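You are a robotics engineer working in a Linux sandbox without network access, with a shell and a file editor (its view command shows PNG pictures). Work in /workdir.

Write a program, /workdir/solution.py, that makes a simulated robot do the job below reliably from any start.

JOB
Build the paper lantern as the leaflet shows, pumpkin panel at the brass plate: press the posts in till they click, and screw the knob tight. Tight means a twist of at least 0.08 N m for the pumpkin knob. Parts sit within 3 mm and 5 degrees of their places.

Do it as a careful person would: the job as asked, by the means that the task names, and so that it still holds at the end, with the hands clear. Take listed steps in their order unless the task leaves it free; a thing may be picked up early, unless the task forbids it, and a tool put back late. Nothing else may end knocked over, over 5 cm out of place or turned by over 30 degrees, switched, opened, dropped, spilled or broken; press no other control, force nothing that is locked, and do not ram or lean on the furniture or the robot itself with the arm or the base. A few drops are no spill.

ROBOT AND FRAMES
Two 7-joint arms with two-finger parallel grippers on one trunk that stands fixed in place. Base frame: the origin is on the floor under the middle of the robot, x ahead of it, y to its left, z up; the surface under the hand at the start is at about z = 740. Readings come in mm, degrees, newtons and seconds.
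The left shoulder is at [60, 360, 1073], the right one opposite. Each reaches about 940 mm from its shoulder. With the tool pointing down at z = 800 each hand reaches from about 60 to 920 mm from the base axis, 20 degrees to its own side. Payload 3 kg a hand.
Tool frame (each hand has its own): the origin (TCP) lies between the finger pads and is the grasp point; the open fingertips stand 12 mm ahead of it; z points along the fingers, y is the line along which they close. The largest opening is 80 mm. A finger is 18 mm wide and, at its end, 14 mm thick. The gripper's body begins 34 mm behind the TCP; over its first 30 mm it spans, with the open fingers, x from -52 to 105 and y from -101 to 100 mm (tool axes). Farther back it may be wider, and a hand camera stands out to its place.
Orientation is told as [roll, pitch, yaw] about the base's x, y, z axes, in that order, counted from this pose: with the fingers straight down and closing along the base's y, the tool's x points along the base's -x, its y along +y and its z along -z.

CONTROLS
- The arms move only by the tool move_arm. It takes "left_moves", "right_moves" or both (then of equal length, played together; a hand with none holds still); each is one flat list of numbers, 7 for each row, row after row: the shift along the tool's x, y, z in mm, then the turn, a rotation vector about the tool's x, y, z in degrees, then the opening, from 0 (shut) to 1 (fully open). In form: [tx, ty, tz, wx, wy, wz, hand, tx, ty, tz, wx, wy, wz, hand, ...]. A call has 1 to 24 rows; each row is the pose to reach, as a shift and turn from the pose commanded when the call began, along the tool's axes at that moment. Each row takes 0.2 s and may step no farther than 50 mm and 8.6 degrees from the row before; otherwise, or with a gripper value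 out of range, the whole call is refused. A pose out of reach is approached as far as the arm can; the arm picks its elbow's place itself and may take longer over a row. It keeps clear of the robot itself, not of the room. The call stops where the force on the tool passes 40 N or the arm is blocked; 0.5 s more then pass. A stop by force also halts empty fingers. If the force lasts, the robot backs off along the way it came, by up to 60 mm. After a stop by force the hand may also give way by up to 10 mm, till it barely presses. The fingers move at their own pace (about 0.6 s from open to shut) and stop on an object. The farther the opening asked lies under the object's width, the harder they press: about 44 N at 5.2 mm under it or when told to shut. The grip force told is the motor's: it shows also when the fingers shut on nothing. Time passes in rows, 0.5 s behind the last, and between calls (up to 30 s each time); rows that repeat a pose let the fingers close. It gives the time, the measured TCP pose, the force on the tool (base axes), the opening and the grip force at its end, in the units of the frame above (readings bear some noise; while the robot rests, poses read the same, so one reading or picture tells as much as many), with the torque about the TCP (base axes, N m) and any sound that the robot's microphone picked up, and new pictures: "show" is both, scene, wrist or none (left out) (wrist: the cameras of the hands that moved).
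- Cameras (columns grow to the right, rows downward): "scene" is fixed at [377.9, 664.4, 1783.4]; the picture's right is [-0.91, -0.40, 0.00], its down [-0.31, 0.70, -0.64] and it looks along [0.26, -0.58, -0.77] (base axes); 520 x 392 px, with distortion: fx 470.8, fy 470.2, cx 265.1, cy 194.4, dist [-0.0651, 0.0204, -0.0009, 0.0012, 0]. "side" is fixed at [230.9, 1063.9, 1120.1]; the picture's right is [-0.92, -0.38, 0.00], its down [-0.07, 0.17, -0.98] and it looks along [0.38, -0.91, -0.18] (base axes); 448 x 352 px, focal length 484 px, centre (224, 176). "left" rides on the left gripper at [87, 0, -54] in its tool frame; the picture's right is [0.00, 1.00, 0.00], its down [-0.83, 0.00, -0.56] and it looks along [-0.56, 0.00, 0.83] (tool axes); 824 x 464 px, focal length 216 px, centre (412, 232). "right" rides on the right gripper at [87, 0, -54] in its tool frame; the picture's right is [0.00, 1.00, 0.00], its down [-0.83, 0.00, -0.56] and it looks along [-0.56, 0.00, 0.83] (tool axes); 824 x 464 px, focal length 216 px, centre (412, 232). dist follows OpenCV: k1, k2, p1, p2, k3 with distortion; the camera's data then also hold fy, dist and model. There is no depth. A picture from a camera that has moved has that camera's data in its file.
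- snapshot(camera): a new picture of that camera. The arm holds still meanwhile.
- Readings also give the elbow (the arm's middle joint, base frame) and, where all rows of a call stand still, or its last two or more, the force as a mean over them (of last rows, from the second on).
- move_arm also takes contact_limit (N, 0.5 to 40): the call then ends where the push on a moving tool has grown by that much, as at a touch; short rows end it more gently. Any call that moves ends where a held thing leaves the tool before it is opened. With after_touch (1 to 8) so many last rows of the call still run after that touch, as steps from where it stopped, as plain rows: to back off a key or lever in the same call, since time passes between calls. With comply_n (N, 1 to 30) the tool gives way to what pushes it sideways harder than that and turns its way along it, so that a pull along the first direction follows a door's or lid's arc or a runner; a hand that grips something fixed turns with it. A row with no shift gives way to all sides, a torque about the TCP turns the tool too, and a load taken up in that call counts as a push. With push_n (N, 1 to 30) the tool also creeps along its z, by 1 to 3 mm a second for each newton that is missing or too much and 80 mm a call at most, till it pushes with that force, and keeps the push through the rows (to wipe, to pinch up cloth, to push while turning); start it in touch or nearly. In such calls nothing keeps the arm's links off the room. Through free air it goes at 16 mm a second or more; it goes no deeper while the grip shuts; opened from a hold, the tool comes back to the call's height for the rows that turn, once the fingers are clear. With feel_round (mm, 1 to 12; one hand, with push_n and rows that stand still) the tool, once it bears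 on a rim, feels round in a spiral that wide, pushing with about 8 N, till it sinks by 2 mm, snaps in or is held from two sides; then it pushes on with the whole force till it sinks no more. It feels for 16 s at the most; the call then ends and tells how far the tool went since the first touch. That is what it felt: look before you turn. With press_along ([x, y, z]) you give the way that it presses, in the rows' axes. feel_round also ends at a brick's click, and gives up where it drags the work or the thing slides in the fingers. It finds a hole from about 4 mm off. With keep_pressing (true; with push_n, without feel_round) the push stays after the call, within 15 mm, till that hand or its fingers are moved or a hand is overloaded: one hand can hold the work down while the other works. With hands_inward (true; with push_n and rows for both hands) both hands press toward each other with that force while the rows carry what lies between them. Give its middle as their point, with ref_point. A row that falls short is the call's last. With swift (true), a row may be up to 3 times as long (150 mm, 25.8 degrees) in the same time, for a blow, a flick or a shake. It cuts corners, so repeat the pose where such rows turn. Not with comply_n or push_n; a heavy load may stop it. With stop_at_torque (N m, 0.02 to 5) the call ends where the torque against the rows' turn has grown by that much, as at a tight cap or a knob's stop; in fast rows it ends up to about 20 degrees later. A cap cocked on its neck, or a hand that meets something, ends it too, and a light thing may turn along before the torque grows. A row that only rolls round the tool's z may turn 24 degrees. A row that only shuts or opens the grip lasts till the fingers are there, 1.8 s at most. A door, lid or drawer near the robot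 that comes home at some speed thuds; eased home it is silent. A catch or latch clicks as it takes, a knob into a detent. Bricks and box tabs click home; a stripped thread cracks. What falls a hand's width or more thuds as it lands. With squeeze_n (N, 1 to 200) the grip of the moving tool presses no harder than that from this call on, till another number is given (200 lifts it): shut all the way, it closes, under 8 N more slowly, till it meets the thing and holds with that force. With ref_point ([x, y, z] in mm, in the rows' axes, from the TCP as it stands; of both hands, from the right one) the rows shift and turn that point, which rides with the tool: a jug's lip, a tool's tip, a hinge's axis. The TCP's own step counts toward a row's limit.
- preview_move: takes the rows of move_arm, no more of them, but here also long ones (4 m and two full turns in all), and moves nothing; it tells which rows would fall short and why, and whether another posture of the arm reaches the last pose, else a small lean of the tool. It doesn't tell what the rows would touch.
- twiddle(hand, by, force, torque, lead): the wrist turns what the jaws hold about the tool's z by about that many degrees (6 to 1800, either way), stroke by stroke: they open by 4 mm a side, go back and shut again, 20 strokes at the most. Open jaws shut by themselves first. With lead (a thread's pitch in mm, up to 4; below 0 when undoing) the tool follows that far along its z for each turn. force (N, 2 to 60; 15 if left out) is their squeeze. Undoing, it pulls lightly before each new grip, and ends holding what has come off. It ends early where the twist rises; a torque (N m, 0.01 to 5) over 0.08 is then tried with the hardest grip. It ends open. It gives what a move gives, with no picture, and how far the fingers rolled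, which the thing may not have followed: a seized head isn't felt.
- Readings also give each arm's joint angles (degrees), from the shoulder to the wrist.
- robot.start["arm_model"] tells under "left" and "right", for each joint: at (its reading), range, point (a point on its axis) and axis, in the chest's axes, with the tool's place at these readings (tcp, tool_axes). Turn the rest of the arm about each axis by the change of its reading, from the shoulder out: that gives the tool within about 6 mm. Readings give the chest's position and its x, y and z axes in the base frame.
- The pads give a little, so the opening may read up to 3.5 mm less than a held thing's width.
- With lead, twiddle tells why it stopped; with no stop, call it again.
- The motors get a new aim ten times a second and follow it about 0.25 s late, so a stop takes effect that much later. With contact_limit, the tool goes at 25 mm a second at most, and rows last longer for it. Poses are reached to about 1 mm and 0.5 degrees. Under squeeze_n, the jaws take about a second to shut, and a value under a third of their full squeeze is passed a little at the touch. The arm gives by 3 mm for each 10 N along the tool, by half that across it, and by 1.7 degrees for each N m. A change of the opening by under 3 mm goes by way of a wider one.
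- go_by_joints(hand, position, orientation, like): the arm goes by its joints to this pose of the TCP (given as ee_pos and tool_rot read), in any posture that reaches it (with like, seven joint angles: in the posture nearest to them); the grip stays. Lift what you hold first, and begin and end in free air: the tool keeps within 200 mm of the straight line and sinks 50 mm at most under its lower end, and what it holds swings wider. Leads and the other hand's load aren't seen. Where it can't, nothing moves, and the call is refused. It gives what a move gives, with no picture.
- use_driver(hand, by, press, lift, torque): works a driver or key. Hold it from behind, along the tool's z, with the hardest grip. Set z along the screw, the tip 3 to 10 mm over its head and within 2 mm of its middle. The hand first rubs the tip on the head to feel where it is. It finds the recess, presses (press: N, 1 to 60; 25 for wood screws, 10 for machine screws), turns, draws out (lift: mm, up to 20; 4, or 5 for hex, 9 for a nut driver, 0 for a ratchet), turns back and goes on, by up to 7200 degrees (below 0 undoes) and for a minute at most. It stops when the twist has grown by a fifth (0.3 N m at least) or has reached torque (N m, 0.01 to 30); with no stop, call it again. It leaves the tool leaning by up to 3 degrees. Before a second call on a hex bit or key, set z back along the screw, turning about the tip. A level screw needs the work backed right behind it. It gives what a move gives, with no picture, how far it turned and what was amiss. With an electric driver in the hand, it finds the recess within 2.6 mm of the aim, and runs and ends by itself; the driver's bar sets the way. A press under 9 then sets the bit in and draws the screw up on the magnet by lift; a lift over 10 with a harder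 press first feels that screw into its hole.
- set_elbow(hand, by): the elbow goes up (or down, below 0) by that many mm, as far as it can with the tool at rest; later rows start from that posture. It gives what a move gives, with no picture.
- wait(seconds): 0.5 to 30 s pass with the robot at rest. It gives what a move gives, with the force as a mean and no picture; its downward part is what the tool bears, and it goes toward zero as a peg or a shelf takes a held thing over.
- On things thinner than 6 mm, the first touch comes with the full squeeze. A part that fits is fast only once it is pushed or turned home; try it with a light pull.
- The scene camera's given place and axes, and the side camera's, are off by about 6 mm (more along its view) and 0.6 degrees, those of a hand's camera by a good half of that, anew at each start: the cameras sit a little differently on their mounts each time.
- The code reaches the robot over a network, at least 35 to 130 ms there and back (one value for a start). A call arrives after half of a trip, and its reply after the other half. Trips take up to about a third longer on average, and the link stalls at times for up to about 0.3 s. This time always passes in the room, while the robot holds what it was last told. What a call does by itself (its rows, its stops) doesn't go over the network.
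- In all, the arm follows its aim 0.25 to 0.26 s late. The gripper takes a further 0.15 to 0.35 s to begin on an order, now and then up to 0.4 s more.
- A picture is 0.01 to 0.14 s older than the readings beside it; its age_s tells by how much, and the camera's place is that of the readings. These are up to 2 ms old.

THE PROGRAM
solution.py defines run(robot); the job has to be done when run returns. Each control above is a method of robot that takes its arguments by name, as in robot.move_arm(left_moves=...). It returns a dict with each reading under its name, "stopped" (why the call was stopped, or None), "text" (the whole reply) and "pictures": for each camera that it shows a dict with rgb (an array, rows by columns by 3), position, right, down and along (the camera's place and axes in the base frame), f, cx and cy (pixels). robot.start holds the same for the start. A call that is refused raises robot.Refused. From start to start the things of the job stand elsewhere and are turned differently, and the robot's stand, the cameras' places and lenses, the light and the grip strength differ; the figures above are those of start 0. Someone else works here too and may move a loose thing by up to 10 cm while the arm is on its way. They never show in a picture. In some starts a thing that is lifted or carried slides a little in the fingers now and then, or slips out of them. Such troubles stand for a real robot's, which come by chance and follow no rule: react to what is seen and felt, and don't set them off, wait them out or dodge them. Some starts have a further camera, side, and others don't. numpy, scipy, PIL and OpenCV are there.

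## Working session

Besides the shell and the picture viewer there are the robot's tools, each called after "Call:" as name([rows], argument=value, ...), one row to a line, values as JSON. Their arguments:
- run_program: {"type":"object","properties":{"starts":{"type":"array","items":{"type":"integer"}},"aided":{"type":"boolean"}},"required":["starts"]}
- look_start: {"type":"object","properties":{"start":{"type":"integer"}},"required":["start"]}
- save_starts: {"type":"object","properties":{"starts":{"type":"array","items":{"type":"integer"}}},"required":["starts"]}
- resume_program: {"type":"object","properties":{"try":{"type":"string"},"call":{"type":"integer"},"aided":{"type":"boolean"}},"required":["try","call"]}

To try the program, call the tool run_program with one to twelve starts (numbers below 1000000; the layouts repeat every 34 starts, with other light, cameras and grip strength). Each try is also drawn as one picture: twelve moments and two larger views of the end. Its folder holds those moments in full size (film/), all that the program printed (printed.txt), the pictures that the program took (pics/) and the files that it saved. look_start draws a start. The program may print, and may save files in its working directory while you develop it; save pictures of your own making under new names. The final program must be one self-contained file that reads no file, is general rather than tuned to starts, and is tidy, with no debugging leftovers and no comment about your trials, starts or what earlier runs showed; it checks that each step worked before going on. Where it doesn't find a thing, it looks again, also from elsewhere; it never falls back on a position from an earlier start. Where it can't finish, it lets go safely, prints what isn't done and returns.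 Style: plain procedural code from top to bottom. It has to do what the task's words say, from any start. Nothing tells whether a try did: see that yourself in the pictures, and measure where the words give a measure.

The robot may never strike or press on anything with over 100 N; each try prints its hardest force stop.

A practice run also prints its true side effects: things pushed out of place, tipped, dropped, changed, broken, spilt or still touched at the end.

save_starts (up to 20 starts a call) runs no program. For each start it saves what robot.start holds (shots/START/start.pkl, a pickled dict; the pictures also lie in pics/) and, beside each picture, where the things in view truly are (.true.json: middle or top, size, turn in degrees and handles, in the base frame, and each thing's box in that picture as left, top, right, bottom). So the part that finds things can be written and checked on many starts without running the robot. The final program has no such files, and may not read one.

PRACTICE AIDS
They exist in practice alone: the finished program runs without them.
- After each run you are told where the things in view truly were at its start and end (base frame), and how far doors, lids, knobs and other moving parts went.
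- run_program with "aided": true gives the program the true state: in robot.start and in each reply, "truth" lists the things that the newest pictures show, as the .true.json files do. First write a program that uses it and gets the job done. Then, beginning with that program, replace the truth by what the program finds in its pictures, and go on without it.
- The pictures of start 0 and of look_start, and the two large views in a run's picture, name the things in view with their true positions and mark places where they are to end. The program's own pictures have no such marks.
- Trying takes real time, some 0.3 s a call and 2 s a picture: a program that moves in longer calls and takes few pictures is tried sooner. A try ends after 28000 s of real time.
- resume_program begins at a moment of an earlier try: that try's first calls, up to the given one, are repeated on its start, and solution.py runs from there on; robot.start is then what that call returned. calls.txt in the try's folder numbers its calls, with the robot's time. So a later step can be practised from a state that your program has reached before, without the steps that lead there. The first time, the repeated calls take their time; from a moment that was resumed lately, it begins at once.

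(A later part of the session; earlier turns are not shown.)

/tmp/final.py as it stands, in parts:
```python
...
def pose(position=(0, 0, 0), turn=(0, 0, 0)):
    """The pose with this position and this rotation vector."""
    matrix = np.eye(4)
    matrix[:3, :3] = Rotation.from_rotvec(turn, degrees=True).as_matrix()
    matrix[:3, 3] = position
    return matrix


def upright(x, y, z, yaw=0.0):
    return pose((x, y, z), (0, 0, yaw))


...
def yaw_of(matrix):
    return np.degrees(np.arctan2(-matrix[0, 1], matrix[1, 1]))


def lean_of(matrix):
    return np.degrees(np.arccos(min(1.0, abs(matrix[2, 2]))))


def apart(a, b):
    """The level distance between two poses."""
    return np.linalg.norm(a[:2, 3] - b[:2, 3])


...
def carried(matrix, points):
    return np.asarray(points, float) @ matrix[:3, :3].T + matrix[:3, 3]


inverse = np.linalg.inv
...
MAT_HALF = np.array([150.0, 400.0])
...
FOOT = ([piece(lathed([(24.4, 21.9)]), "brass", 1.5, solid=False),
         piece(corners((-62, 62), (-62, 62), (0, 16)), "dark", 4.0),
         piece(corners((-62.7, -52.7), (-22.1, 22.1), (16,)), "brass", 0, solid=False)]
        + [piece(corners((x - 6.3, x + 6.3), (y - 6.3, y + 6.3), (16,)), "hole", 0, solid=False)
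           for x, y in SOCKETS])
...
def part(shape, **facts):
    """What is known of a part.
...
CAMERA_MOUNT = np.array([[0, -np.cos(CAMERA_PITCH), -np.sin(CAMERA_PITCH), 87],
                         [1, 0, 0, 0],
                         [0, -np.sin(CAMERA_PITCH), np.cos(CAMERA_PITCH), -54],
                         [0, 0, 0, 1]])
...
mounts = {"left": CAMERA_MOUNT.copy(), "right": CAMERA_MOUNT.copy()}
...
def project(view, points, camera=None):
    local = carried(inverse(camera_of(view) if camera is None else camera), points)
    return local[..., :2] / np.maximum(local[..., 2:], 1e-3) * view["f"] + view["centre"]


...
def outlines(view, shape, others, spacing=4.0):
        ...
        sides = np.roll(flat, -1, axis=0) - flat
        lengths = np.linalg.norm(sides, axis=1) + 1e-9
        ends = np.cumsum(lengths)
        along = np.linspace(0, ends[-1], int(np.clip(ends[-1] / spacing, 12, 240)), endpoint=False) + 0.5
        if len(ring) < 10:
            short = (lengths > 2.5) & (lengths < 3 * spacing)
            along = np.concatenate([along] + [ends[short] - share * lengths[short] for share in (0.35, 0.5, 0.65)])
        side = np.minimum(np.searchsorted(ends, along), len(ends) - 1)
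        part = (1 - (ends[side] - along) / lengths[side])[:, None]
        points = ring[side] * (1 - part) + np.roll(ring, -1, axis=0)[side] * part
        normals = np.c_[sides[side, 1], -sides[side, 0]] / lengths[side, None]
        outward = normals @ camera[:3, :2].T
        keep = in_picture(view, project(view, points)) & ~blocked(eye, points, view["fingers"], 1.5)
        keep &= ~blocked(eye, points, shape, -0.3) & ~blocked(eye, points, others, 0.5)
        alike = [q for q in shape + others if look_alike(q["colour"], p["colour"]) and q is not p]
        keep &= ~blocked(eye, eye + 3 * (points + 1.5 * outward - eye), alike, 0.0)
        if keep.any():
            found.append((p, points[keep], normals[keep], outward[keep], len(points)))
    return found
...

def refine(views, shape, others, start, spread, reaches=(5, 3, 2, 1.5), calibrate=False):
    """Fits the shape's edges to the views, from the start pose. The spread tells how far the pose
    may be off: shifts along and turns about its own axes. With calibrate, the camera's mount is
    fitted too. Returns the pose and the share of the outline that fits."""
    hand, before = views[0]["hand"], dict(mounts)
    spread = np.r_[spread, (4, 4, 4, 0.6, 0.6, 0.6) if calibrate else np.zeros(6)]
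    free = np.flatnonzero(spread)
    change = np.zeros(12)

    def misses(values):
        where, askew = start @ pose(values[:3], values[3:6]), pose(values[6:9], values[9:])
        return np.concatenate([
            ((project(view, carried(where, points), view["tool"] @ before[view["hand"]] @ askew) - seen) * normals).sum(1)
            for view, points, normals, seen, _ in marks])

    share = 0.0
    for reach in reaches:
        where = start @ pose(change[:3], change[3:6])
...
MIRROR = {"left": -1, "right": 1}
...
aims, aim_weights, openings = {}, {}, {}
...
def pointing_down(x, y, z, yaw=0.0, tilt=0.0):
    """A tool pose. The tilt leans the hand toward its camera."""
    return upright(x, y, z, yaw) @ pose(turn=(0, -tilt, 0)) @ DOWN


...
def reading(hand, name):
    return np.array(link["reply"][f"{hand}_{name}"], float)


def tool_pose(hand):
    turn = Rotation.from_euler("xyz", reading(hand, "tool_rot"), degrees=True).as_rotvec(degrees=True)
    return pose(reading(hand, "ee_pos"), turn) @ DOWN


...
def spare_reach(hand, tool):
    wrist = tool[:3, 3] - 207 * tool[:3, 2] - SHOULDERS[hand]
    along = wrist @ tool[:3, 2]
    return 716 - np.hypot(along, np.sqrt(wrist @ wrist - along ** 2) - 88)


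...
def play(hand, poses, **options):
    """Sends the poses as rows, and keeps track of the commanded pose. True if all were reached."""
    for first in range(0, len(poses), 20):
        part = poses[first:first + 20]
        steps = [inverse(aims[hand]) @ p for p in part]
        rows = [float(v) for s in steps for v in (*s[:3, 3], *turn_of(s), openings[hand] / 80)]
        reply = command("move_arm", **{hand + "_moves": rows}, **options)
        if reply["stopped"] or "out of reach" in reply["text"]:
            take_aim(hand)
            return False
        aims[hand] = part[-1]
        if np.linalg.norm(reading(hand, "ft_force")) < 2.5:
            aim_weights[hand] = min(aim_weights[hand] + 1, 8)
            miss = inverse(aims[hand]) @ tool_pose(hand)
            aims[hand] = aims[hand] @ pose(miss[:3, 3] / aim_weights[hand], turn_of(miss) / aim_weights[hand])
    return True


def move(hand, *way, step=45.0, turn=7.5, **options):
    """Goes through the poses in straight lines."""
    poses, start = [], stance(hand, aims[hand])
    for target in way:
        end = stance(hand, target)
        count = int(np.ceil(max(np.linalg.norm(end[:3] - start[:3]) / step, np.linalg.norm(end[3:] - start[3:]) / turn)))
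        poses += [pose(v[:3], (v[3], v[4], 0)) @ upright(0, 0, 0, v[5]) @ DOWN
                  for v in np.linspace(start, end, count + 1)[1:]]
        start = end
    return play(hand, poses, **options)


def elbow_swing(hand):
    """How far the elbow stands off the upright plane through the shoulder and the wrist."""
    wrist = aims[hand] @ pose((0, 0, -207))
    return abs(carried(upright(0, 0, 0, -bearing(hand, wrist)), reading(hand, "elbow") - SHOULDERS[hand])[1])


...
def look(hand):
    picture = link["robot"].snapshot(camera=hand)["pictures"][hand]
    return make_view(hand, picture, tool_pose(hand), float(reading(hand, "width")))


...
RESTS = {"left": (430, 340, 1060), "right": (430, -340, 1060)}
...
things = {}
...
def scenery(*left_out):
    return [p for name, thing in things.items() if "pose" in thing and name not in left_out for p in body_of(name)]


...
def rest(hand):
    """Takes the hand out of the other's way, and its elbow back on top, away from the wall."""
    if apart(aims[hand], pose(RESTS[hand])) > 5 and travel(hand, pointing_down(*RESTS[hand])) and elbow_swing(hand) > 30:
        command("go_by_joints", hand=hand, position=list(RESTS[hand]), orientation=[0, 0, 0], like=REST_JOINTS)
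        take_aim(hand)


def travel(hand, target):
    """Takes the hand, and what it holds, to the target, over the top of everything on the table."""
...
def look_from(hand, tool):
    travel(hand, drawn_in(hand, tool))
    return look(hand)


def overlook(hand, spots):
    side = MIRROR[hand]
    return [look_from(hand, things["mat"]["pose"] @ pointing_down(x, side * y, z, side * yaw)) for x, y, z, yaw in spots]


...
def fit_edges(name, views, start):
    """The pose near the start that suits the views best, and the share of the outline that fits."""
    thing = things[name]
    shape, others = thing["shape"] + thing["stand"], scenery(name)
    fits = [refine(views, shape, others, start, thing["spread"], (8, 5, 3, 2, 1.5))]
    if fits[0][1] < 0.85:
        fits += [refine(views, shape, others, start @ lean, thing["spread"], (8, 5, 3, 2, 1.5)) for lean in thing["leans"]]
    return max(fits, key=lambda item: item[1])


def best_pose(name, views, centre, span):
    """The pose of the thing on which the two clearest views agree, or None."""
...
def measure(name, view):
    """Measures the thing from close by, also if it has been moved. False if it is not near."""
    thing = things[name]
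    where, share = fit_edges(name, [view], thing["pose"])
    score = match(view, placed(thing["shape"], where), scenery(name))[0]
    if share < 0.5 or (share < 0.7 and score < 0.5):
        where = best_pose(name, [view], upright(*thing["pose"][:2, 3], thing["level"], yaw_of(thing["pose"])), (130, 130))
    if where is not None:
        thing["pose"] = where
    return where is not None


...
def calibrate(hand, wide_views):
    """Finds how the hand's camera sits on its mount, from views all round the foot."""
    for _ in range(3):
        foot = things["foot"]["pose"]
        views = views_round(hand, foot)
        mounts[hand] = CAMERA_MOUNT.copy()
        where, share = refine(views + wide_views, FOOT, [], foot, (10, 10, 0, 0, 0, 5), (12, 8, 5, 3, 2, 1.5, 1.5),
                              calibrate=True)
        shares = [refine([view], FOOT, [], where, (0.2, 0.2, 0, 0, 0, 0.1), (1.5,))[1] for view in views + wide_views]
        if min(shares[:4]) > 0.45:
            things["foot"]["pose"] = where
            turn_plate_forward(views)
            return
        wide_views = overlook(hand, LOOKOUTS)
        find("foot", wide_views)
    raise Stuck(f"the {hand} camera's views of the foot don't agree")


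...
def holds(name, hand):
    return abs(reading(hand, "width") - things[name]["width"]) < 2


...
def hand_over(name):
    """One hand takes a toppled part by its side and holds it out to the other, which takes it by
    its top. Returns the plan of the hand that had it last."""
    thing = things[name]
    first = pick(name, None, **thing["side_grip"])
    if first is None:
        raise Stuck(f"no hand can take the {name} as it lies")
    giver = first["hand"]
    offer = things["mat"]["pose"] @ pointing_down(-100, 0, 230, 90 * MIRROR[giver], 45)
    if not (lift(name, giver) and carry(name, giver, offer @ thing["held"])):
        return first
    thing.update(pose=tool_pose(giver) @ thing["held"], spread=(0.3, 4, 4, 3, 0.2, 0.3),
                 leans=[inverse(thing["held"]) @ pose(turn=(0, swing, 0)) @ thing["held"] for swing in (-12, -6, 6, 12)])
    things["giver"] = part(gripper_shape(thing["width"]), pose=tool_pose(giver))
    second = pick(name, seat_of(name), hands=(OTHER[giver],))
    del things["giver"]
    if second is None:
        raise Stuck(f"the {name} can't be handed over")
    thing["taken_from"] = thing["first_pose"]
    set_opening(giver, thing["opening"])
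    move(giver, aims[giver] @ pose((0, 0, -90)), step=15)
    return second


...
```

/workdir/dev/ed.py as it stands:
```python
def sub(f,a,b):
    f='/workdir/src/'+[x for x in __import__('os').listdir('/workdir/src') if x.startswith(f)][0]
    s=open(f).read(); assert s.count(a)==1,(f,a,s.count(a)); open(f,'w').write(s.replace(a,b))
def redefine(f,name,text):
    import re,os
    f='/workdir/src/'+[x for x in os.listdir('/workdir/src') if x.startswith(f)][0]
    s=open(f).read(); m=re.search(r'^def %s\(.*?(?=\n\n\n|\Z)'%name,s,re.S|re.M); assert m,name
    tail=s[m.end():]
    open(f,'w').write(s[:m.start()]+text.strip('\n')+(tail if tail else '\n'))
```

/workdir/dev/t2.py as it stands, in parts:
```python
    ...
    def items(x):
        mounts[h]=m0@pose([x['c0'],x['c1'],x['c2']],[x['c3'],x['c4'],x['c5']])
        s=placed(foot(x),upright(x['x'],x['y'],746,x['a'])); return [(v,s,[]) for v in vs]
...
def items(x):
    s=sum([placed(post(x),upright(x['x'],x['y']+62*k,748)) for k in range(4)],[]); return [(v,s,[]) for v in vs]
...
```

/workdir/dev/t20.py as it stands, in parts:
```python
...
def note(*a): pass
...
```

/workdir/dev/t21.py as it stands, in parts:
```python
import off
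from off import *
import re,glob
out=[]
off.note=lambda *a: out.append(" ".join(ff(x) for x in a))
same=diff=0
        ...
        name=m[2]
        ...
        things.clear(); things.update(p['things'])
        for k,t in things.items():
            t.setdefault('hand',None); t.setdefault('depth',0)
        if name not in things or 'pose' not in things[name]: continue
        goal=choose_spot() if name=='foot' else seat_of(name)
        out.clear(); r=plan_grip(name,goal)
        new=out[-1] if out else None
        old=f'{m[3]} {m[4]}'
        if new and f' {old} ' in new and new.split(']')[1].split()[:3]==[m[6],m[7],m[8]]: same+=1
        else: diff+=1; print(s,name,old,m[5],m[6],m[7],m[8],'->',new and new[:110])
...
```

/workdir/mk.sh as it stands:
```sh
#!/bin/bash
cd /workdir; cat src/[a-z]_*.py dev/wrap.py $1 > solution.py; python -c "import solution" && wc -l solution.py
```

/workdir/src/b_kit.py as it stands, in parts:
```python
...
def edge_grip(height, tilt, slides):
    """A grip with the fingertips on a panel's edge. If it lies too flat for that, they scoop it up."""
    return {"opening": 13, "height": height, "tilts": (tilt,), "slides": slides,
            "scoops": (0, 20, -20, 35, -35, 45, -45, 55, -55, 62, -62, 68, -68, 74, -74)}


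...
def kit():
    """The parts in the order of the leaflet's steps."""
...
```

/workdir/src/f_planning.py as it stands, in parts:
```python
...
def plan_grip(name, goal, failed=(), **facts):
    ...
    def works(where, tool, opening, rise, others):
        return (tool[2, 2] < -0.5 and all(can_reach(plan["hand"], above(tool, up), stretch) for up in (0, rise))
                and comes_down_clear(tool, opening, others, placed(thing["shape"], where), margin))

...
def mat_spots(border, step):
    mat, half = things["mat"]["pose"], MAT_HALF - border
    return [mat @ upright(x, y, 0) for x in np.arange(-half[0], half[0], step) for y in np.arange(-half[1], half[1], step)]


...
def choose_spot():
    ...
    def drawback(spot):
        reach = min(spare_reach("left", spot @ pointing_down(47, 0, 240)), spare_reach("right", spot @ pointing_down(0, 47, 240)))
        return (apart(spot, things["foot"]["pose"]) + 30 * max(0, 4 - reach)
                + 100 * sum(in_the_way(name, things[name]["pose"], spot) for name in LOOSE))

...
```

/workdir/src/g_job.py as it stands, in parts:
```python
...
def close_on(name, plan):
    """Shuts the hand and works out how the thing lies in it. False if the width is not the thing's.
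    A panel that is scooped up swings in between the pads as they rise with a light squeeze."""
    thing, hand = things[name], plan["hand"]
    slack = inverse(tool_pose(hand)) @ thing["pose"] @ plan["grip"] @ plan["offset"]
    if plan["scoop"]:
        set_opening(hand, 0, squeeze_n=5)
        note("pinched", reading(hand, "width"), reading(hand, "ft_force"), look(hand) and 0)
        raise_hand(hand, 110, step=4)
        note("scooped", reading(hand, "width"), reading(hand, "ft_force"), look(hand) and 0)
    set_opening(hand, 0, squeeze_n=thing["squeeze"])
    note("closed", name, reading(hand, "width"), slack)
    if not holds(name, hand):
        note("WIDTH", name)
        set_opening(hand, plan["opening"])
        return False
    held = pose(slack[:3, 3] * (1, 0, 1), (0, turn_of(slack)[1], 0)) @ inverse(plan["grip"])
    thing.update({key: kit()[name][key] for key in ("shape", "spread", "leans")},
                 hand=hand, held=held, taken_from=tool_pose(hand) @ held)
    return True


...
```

View /tmp/a.png

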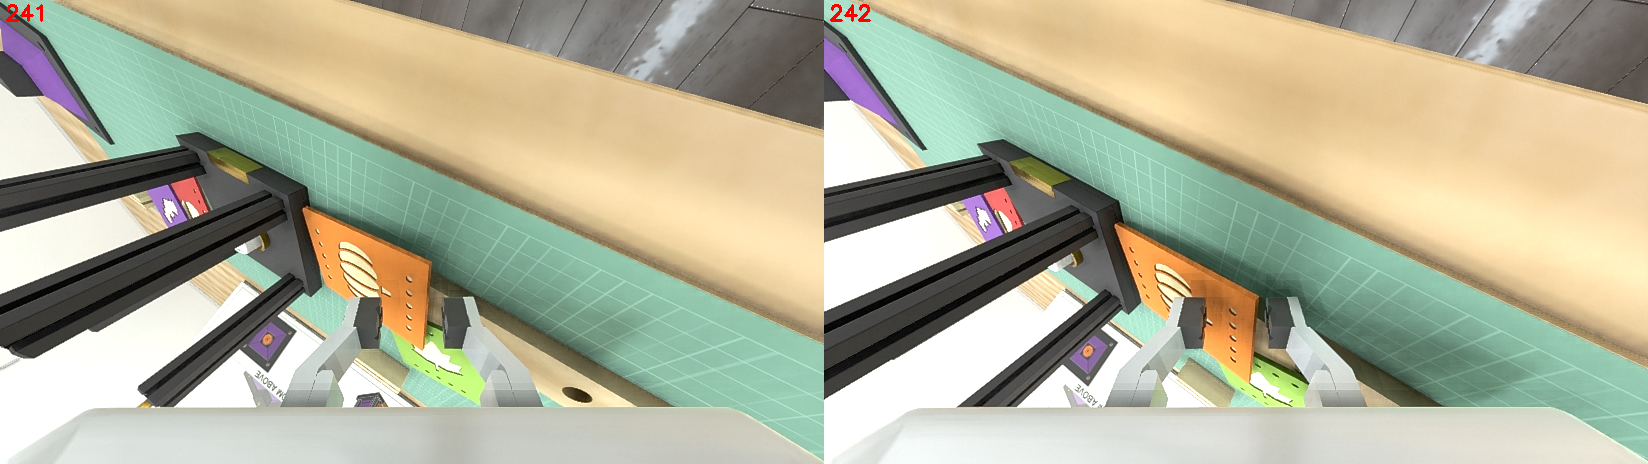

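```bash
cd /workdir; python - <<'E'
import sys; sys.path.insert(0,'dev')
from ed import *
sub('b','''    """A grip with the fingertips on a panel's edge. If it lies too flat for that, they scoop it up."""
    return {"opening": 13, "height": height, "tilts": (tilt,), "slides": slides,
            "scoops": (0, 20, -20, 35, -35, 45, -45, 55, -55, 62, -62, 68, -68, 74, -74)}''','''    """A grip with the fingertips on a panel's edge. If it leans too far for that, they scoop it up."""
    return {"opening": 13, "height": height, "tilts": (tilt,), "slides": slides,
            "scoops": (0, 20, -20, 35, -35, 45, -45)}''')
sub('g','''    return abs(reading(hand, "width") - things[name]["width"]) < 2
''','''    width = things[name]["width"]
    return abs(reading(hand, "width") - width) < min(2, width / 2)
''')
sub('g','''        note("pinched", reading(hand, "width"), reading(hand, "ft_force"), look(hand) and 0)
''','')
sub('g','''        note("scooped", reading(hand, "width"), reading(hand, "ft_force"), look(hand) and 0)
''','''        note("SCOOPED", plan["scoop"], reading(hand, "width"))
''')
E
cat dev/final.py; python dev/final.py /tmp/final.py
```

```text
import glob,re,ast,sys
text=''.join(open(f).read() for f in sorted(glob.glob('/workdir/src/[a-z]_*.py')))
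text=''.join(l for l in text.splitlines(True) if not re.match(r'\s*(for .*: |if .*: )?note\(',l))
assert 'note(' not in text
tree=ast.parse(text)
for i,l in enumerate(text.split('\n'),1):
    if len(l)>120: print('long',i,len(l),l.strip()[:60])
loads={n.id for n in ast.walk(tree) if isinstance(n,ast.Name) and isinstance(n.ctx,ast.Load)}
for n in tree.body:
    names=[n.name] if isinstance(n,(ast.FunctionDef,ast.ClassDef)) else [t.id for t in ast.walk(n) if isinstance(t,ast.Name) and isinstance(t.ctx,ast.Store)] if isinstance(n,ast.Assign) else [a.asname or a.name for a in n.names] if isinstance(n,(ast.Import,ast.ImportFrom)) else []
    for x in names:
        if x not in loads and x!='run': print('unused global',x)
    if isinstance(n,ast.FunctionDef):
        st={t.id for t in ast.walk(n) if isinstance(t,ast.Name) and isinstance(t.ctx,ast.Store)}|{a.arg for a in ast.walk(n) if isinstance(a,ast.arg)}
        ld={t.id for t in ast.walk(n) if isinstance(t,ast.Name) and isinstance(t.ctx,ast.Load)}
        if st-ld-{'_'}: print('unused local',n.name,st-ld-{'_'})
        top={m.name for m in tree.body if isinstance(m,ast.FunctionDef)}
        if st&top: print('shadows',n.name,st&top)
out=sys.argv[1] if len(sys.argv)>1 else '/workdir/solution.py'
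open(out,'w').write(text); print(out,text.count('\n'),'lines')
long 430 122 ((project(view, carried(where, points), view["tool"] @ befor
long 611 121 count = int(np.ceil(max(np.linalg.norm(end[:3] - start[:3]) 
long 662 121 if apart(aims[hand], pose(RESTS[hand])) > 5 and travel(hand,
long 692 121 return [look_from(hand, things["mat"]["pose"] @ pointing_dow
long 707 123 fits += [refine(views, shape, others, start @ lean, thing["s
long 783 122 where = best_pose(name, [view], upright(*thing["pose"][:2, 3
long 945 123 return [mat @ upright(x, y, 0) for x in np.arange(-half[0], 
long 960 130 reach = min(spare_reach("left", spot @ pointing_down(47, 0, 
long 1109 121 leans=[inverse(thing["held"]) @ pose(turn=(0, swing, 0)) @ t
shadows outlines {'part'}
shadows refine {'calibrate'}
shadows play {'part'}
unused local calibrate {'share'}
/tmp/final.py 1363 lines
```

```bash
cd /workdir; python - <<'E'
import sys; sys.path.insert(0,'dev')
from ed import *
sub('c','''        part = (1 - (ends[side] - along) / lengths[side])[:, None]
        points = ring[side] * (1 - part) + np.roll(ring, -1, axis=0)[side] * part
''','''        fraction = (1 - (ends[side] - along) / lengths[side])[:, None]
        points = ring[side] * (1 - fraction) + np.roll(ring, -1, axis=0)[side] * fraction
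''')
sub('c','''reaches=(5, 3, 2, 1.5), calibrate=False):''','''reaches=(5, 3, 2, 1.5), with_mount=False):''')
sub('c','''With calibrate, the camera's mount is''','''With with_mount, the camera's mount is''')
sub('c','''if calibrate else np.zeros(6)]''','''if with_mount else np.zeros(6)]''')
sub('c','''        where, askew = start @ pose(values[:3], values[3:6]), pose(values[6:9], values[9:])
        return np.concatenate([
            ((project(view, carried(where, points), view["tool"] @ before[view["hand"]] @ askew) - seen) * normals).sum(1)
            for view, points, normals, seen, _ in marks])
''','''        where, askew = start @ pose(values[:3], values[3:6]), pose(values[6:9], values[9:])
        gaps = []
        for view, points, normals, seen, _ in marks:
            camera = view["tool"] @ before[view["hand"]] @ askew
            gaps.append(((project(view, carried(where, points), camera) - seen) * normals).sum(axis=1))
        return np.concatenate(gaps)
''')
sub('c','''    may be off: shifts along and turns about its own axes. With with_mount, the camera's mount is
    fitted too. Returns''','''    may be off: shifts along and turns about its own axes. The camera's mount may be fitted along
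    with it. Returns''')
sub('d','''        part = poses[first:first + 20]
        steps = [inverse(aims[hand]) @ p for p in part]
''','''        batch = poses[first:first + 20]
        steps = [inverse(aims[hand]) @ p for p in batch]
''')
sub('d','aims[hand] = part[-1]','aims[hand] = batch[-1]')
sub('d','''        count = int(np.ceil(max(np.linalg.norm(end[:3] - start[:3]) / step, np.linalg.norm(end[3:] - start[3:]) / turn)))
''','''        distance, angle = np.linalg.norm((end - start).reshape(2, 3), axis=1)
        count = int(np.ceil(max(distance / step, angle / turn)))
''')
sub('e','''    if apart(aims[hand], pose(RESTS[hand])) > 5 and travel(hand, pointing_down(*RESTS[hand])) and elbow_swing(hand) > 30:
''','''    home = pointing_down(*RESTS[hand])
    if apart(aims[hand], home) > 5 and travel(hand, home) and elbow_swing(hand) > 30:
''')
sub('e','''    side = MIRROR[hand]
    return [look_from(hand, things["mat"]["pose"] @ pointing_down(x, side * y, z, side * yaw)) for x, y, z, yaw in spots]
''','''    side, mat = MIRROR[hand], things["mat"]["pose"]
    return [look_from(hand, mat @ pointing_down(x, side * y, z, side * yaw)) for x, y, z, yaw in spots]
''')
sub('e','''    shape, others = thing["shape"] + thing["stand"], scenery(name)
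    fits = [refine(views, shape, others, start, thing["spread"], (8, 5, 3, 2, 1.5))]
    if fits[0][1] < 0.85:
        fits += [refine(views, shape, others, start @ lean, thing["spread"], (8, 5, 3, 2, 1.5)) for lean in thing["leans"]]
''','''    shape, others, reaches = thing["shape"] + thing["stand"], scenery(name), (8, 5, 3, 2, 1.5)
    fits = [refine(views, shape, others, start, thing["spread"], reaches)]
    if fits[0][1] < 0.85:
        fits += [refine(views, shape, others, start @ lean, thing["spread"], reaches) for lean in thing["leans"]]
''')
sub('e','''        where = best_pose(name, [view], upright(*thing["pose"][:2, 3], thing["level"], yaw_of(thing["pose"])), (130, 130))
''','''        centre = upright(*thing["pose"][:2, 3], thing["level"], yaw_of(thing["pose"]))
        where = best_pose(name, [view], centre, (130, 130))
''')
sub('e','''        where, share = refine(views + wide_views, FOOT, [], foot, (10, 10, 0, 0, 0, 5), (12, 8, 5, 3, 2, 1.5, 1.5),
                              calibrate=True)
        shares = [refine([view], FOOT, [], where, (0.2, 0.2, 0, 0, 0, 0.1), (1.5,))[1] for view in views + wide_views]
        note("calibrate", hand, where, share, shares, inverse(CAMERA_MOUNT) @ mounts[hand])
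        if min(shares[:4]) > 0.45:
''','''        where, _ = refine(views + wide_views, FOOT, [], foot, (10, 10, 0, 0, 0, 5), (12, 8, 5, 3, 2, 1.5, 1.5),
                          with_mount=True)
        shares = [refine([view], FOOT, [], where, (0.2, 0.2, 0, 0, 0, 0.1), (1.5,))[1] for view in views]
        note("calibrate", hand, where, shares, inverse(CAMERA_MOUNT) @ mounts[hand])
        if min(shares) > 0.45:
''')
sub('f','''    mat, half = things["mat"]["pose"], MAT_HALF - border
    return [mat @ upright(x, y, 0) for x in np.arange(-half[0], half[0], step) for y in np.arange(-half[1], half[1], step)]
''','''    xs, ys = (np.arange(-half, half, step) for half in MAT_HALF - border)
    return [things["mat"]["pose"] @ upright(x, y, 0) for x in xs for y in ys]
''')
sub('f','''        reach = min(spare_reach("left", spot @ pointing_down(47, 0, 240)), spare_reach("right", spot @ pointing_down(0, 47, 240)))
''','''        reach = min(spare_reach("left", spot @ pointing_down(47, 0, 240)),
                    spare_reach("right", spot @ pointing_down(0, 47, 240)))
''')
sub('g','''    thing.update(pose=tool_pose(giver) @ thing["held"], spread=(0.3, 4, 4, 3, 0.2, 0.3),
                 leans=[inverse(thing["held"]) @ pose(turn=(0, swing, 0)) @ thing["held"] for swing in (-12, -6, 6, 12)])
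''','''    held = thing["held"]
    thing.update(pose=tool_pose(giver) @ held, spread=(0.3, 4, 4, 3, 0.2, 0.3),
                 leans=[inverse(held) @ pose(turn=(0, swing, 0)) @ held for swing in (-12, -6, 6, 12)])
''')
sub('f','''        return (tool[2, 2] < -0.5 and all(''','''        return (lean_of(tool) < 60 and all(''')
E
python dev/final.py /tmp/final.py; grep -n "lean_of(tool) < 60" -B2 -A3 src/f_planning.py
```

```text
/tmp/final.py 1370 lines
63-
64-    def works(where, tool, opening, rise, others):
65:        return (lean_of(tool) < 60 and all(can_reach(plan["hand"], above(tool, up), stretch) for up in (0, rise))
66-                and comes_down_clear(tool, opening, others, placed(thing["shape"], where), margin))
67-
68-    def is_like(old):
```

```bash
cd /workdir/dev; python - <<'E'
s=open('t21.py').read()
s=s.replace("""        for k,t in things.items():
            t.setdefault('hand',None); t.setdefault('depth',0)
""","""        K=kit()
        for k,t in things.items():
            t.setdefault('hand',None); t.setdefault('depth',0)
            if k in K: t.update({a:b for a,b in K[k].items() if a not in('stand','shape','hand','spread')})
""").replace("new.split(']')[1].split()[:3]==[m[6],m[7],m[8]]","new.split(']')[1].split()[:3]==[m[6],m[7],m[8]]")
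open('t21.py','w').write(s)
E
time python t21.py 2>&1 | tail -20
```

```text
42 tea light right 0 [680.98 -32.28 765.98   0.12   0.07   0.  ] 0 0 9.00 -> None
150 1
real	0m14.656s
user	0m13.553s
sys	0m0.516s
```

```bash
cd /workdir; grep -E "plan (tea|foot)|spot" runs/019_start42/log.txt | cut -c1-150
```

```text
80s c50 p14 spot <720.5 12.5 746.0|0.0 0.0 0.0>
80s c50 p14 plan tea light right 0 [680.98 -32.28 765.98   0.12   0.07   0.  ] 0 0 9.00
146s c71 p20 plan foot right 0 [789.93  -5.38 775.4    0.    -6.     0.  ] 0 0 9.00
300s c174 p48 plan tea light right 0 [ 683.16 -375.38  765.89   -0.07    0.39   -0.2 ] 0 0 9.00
```

```bash
cd /workdir; rm -rf dev/src_v4; cp -r src dev/src_v4; ./mk.sh
```

```text
1450 solution.py
```

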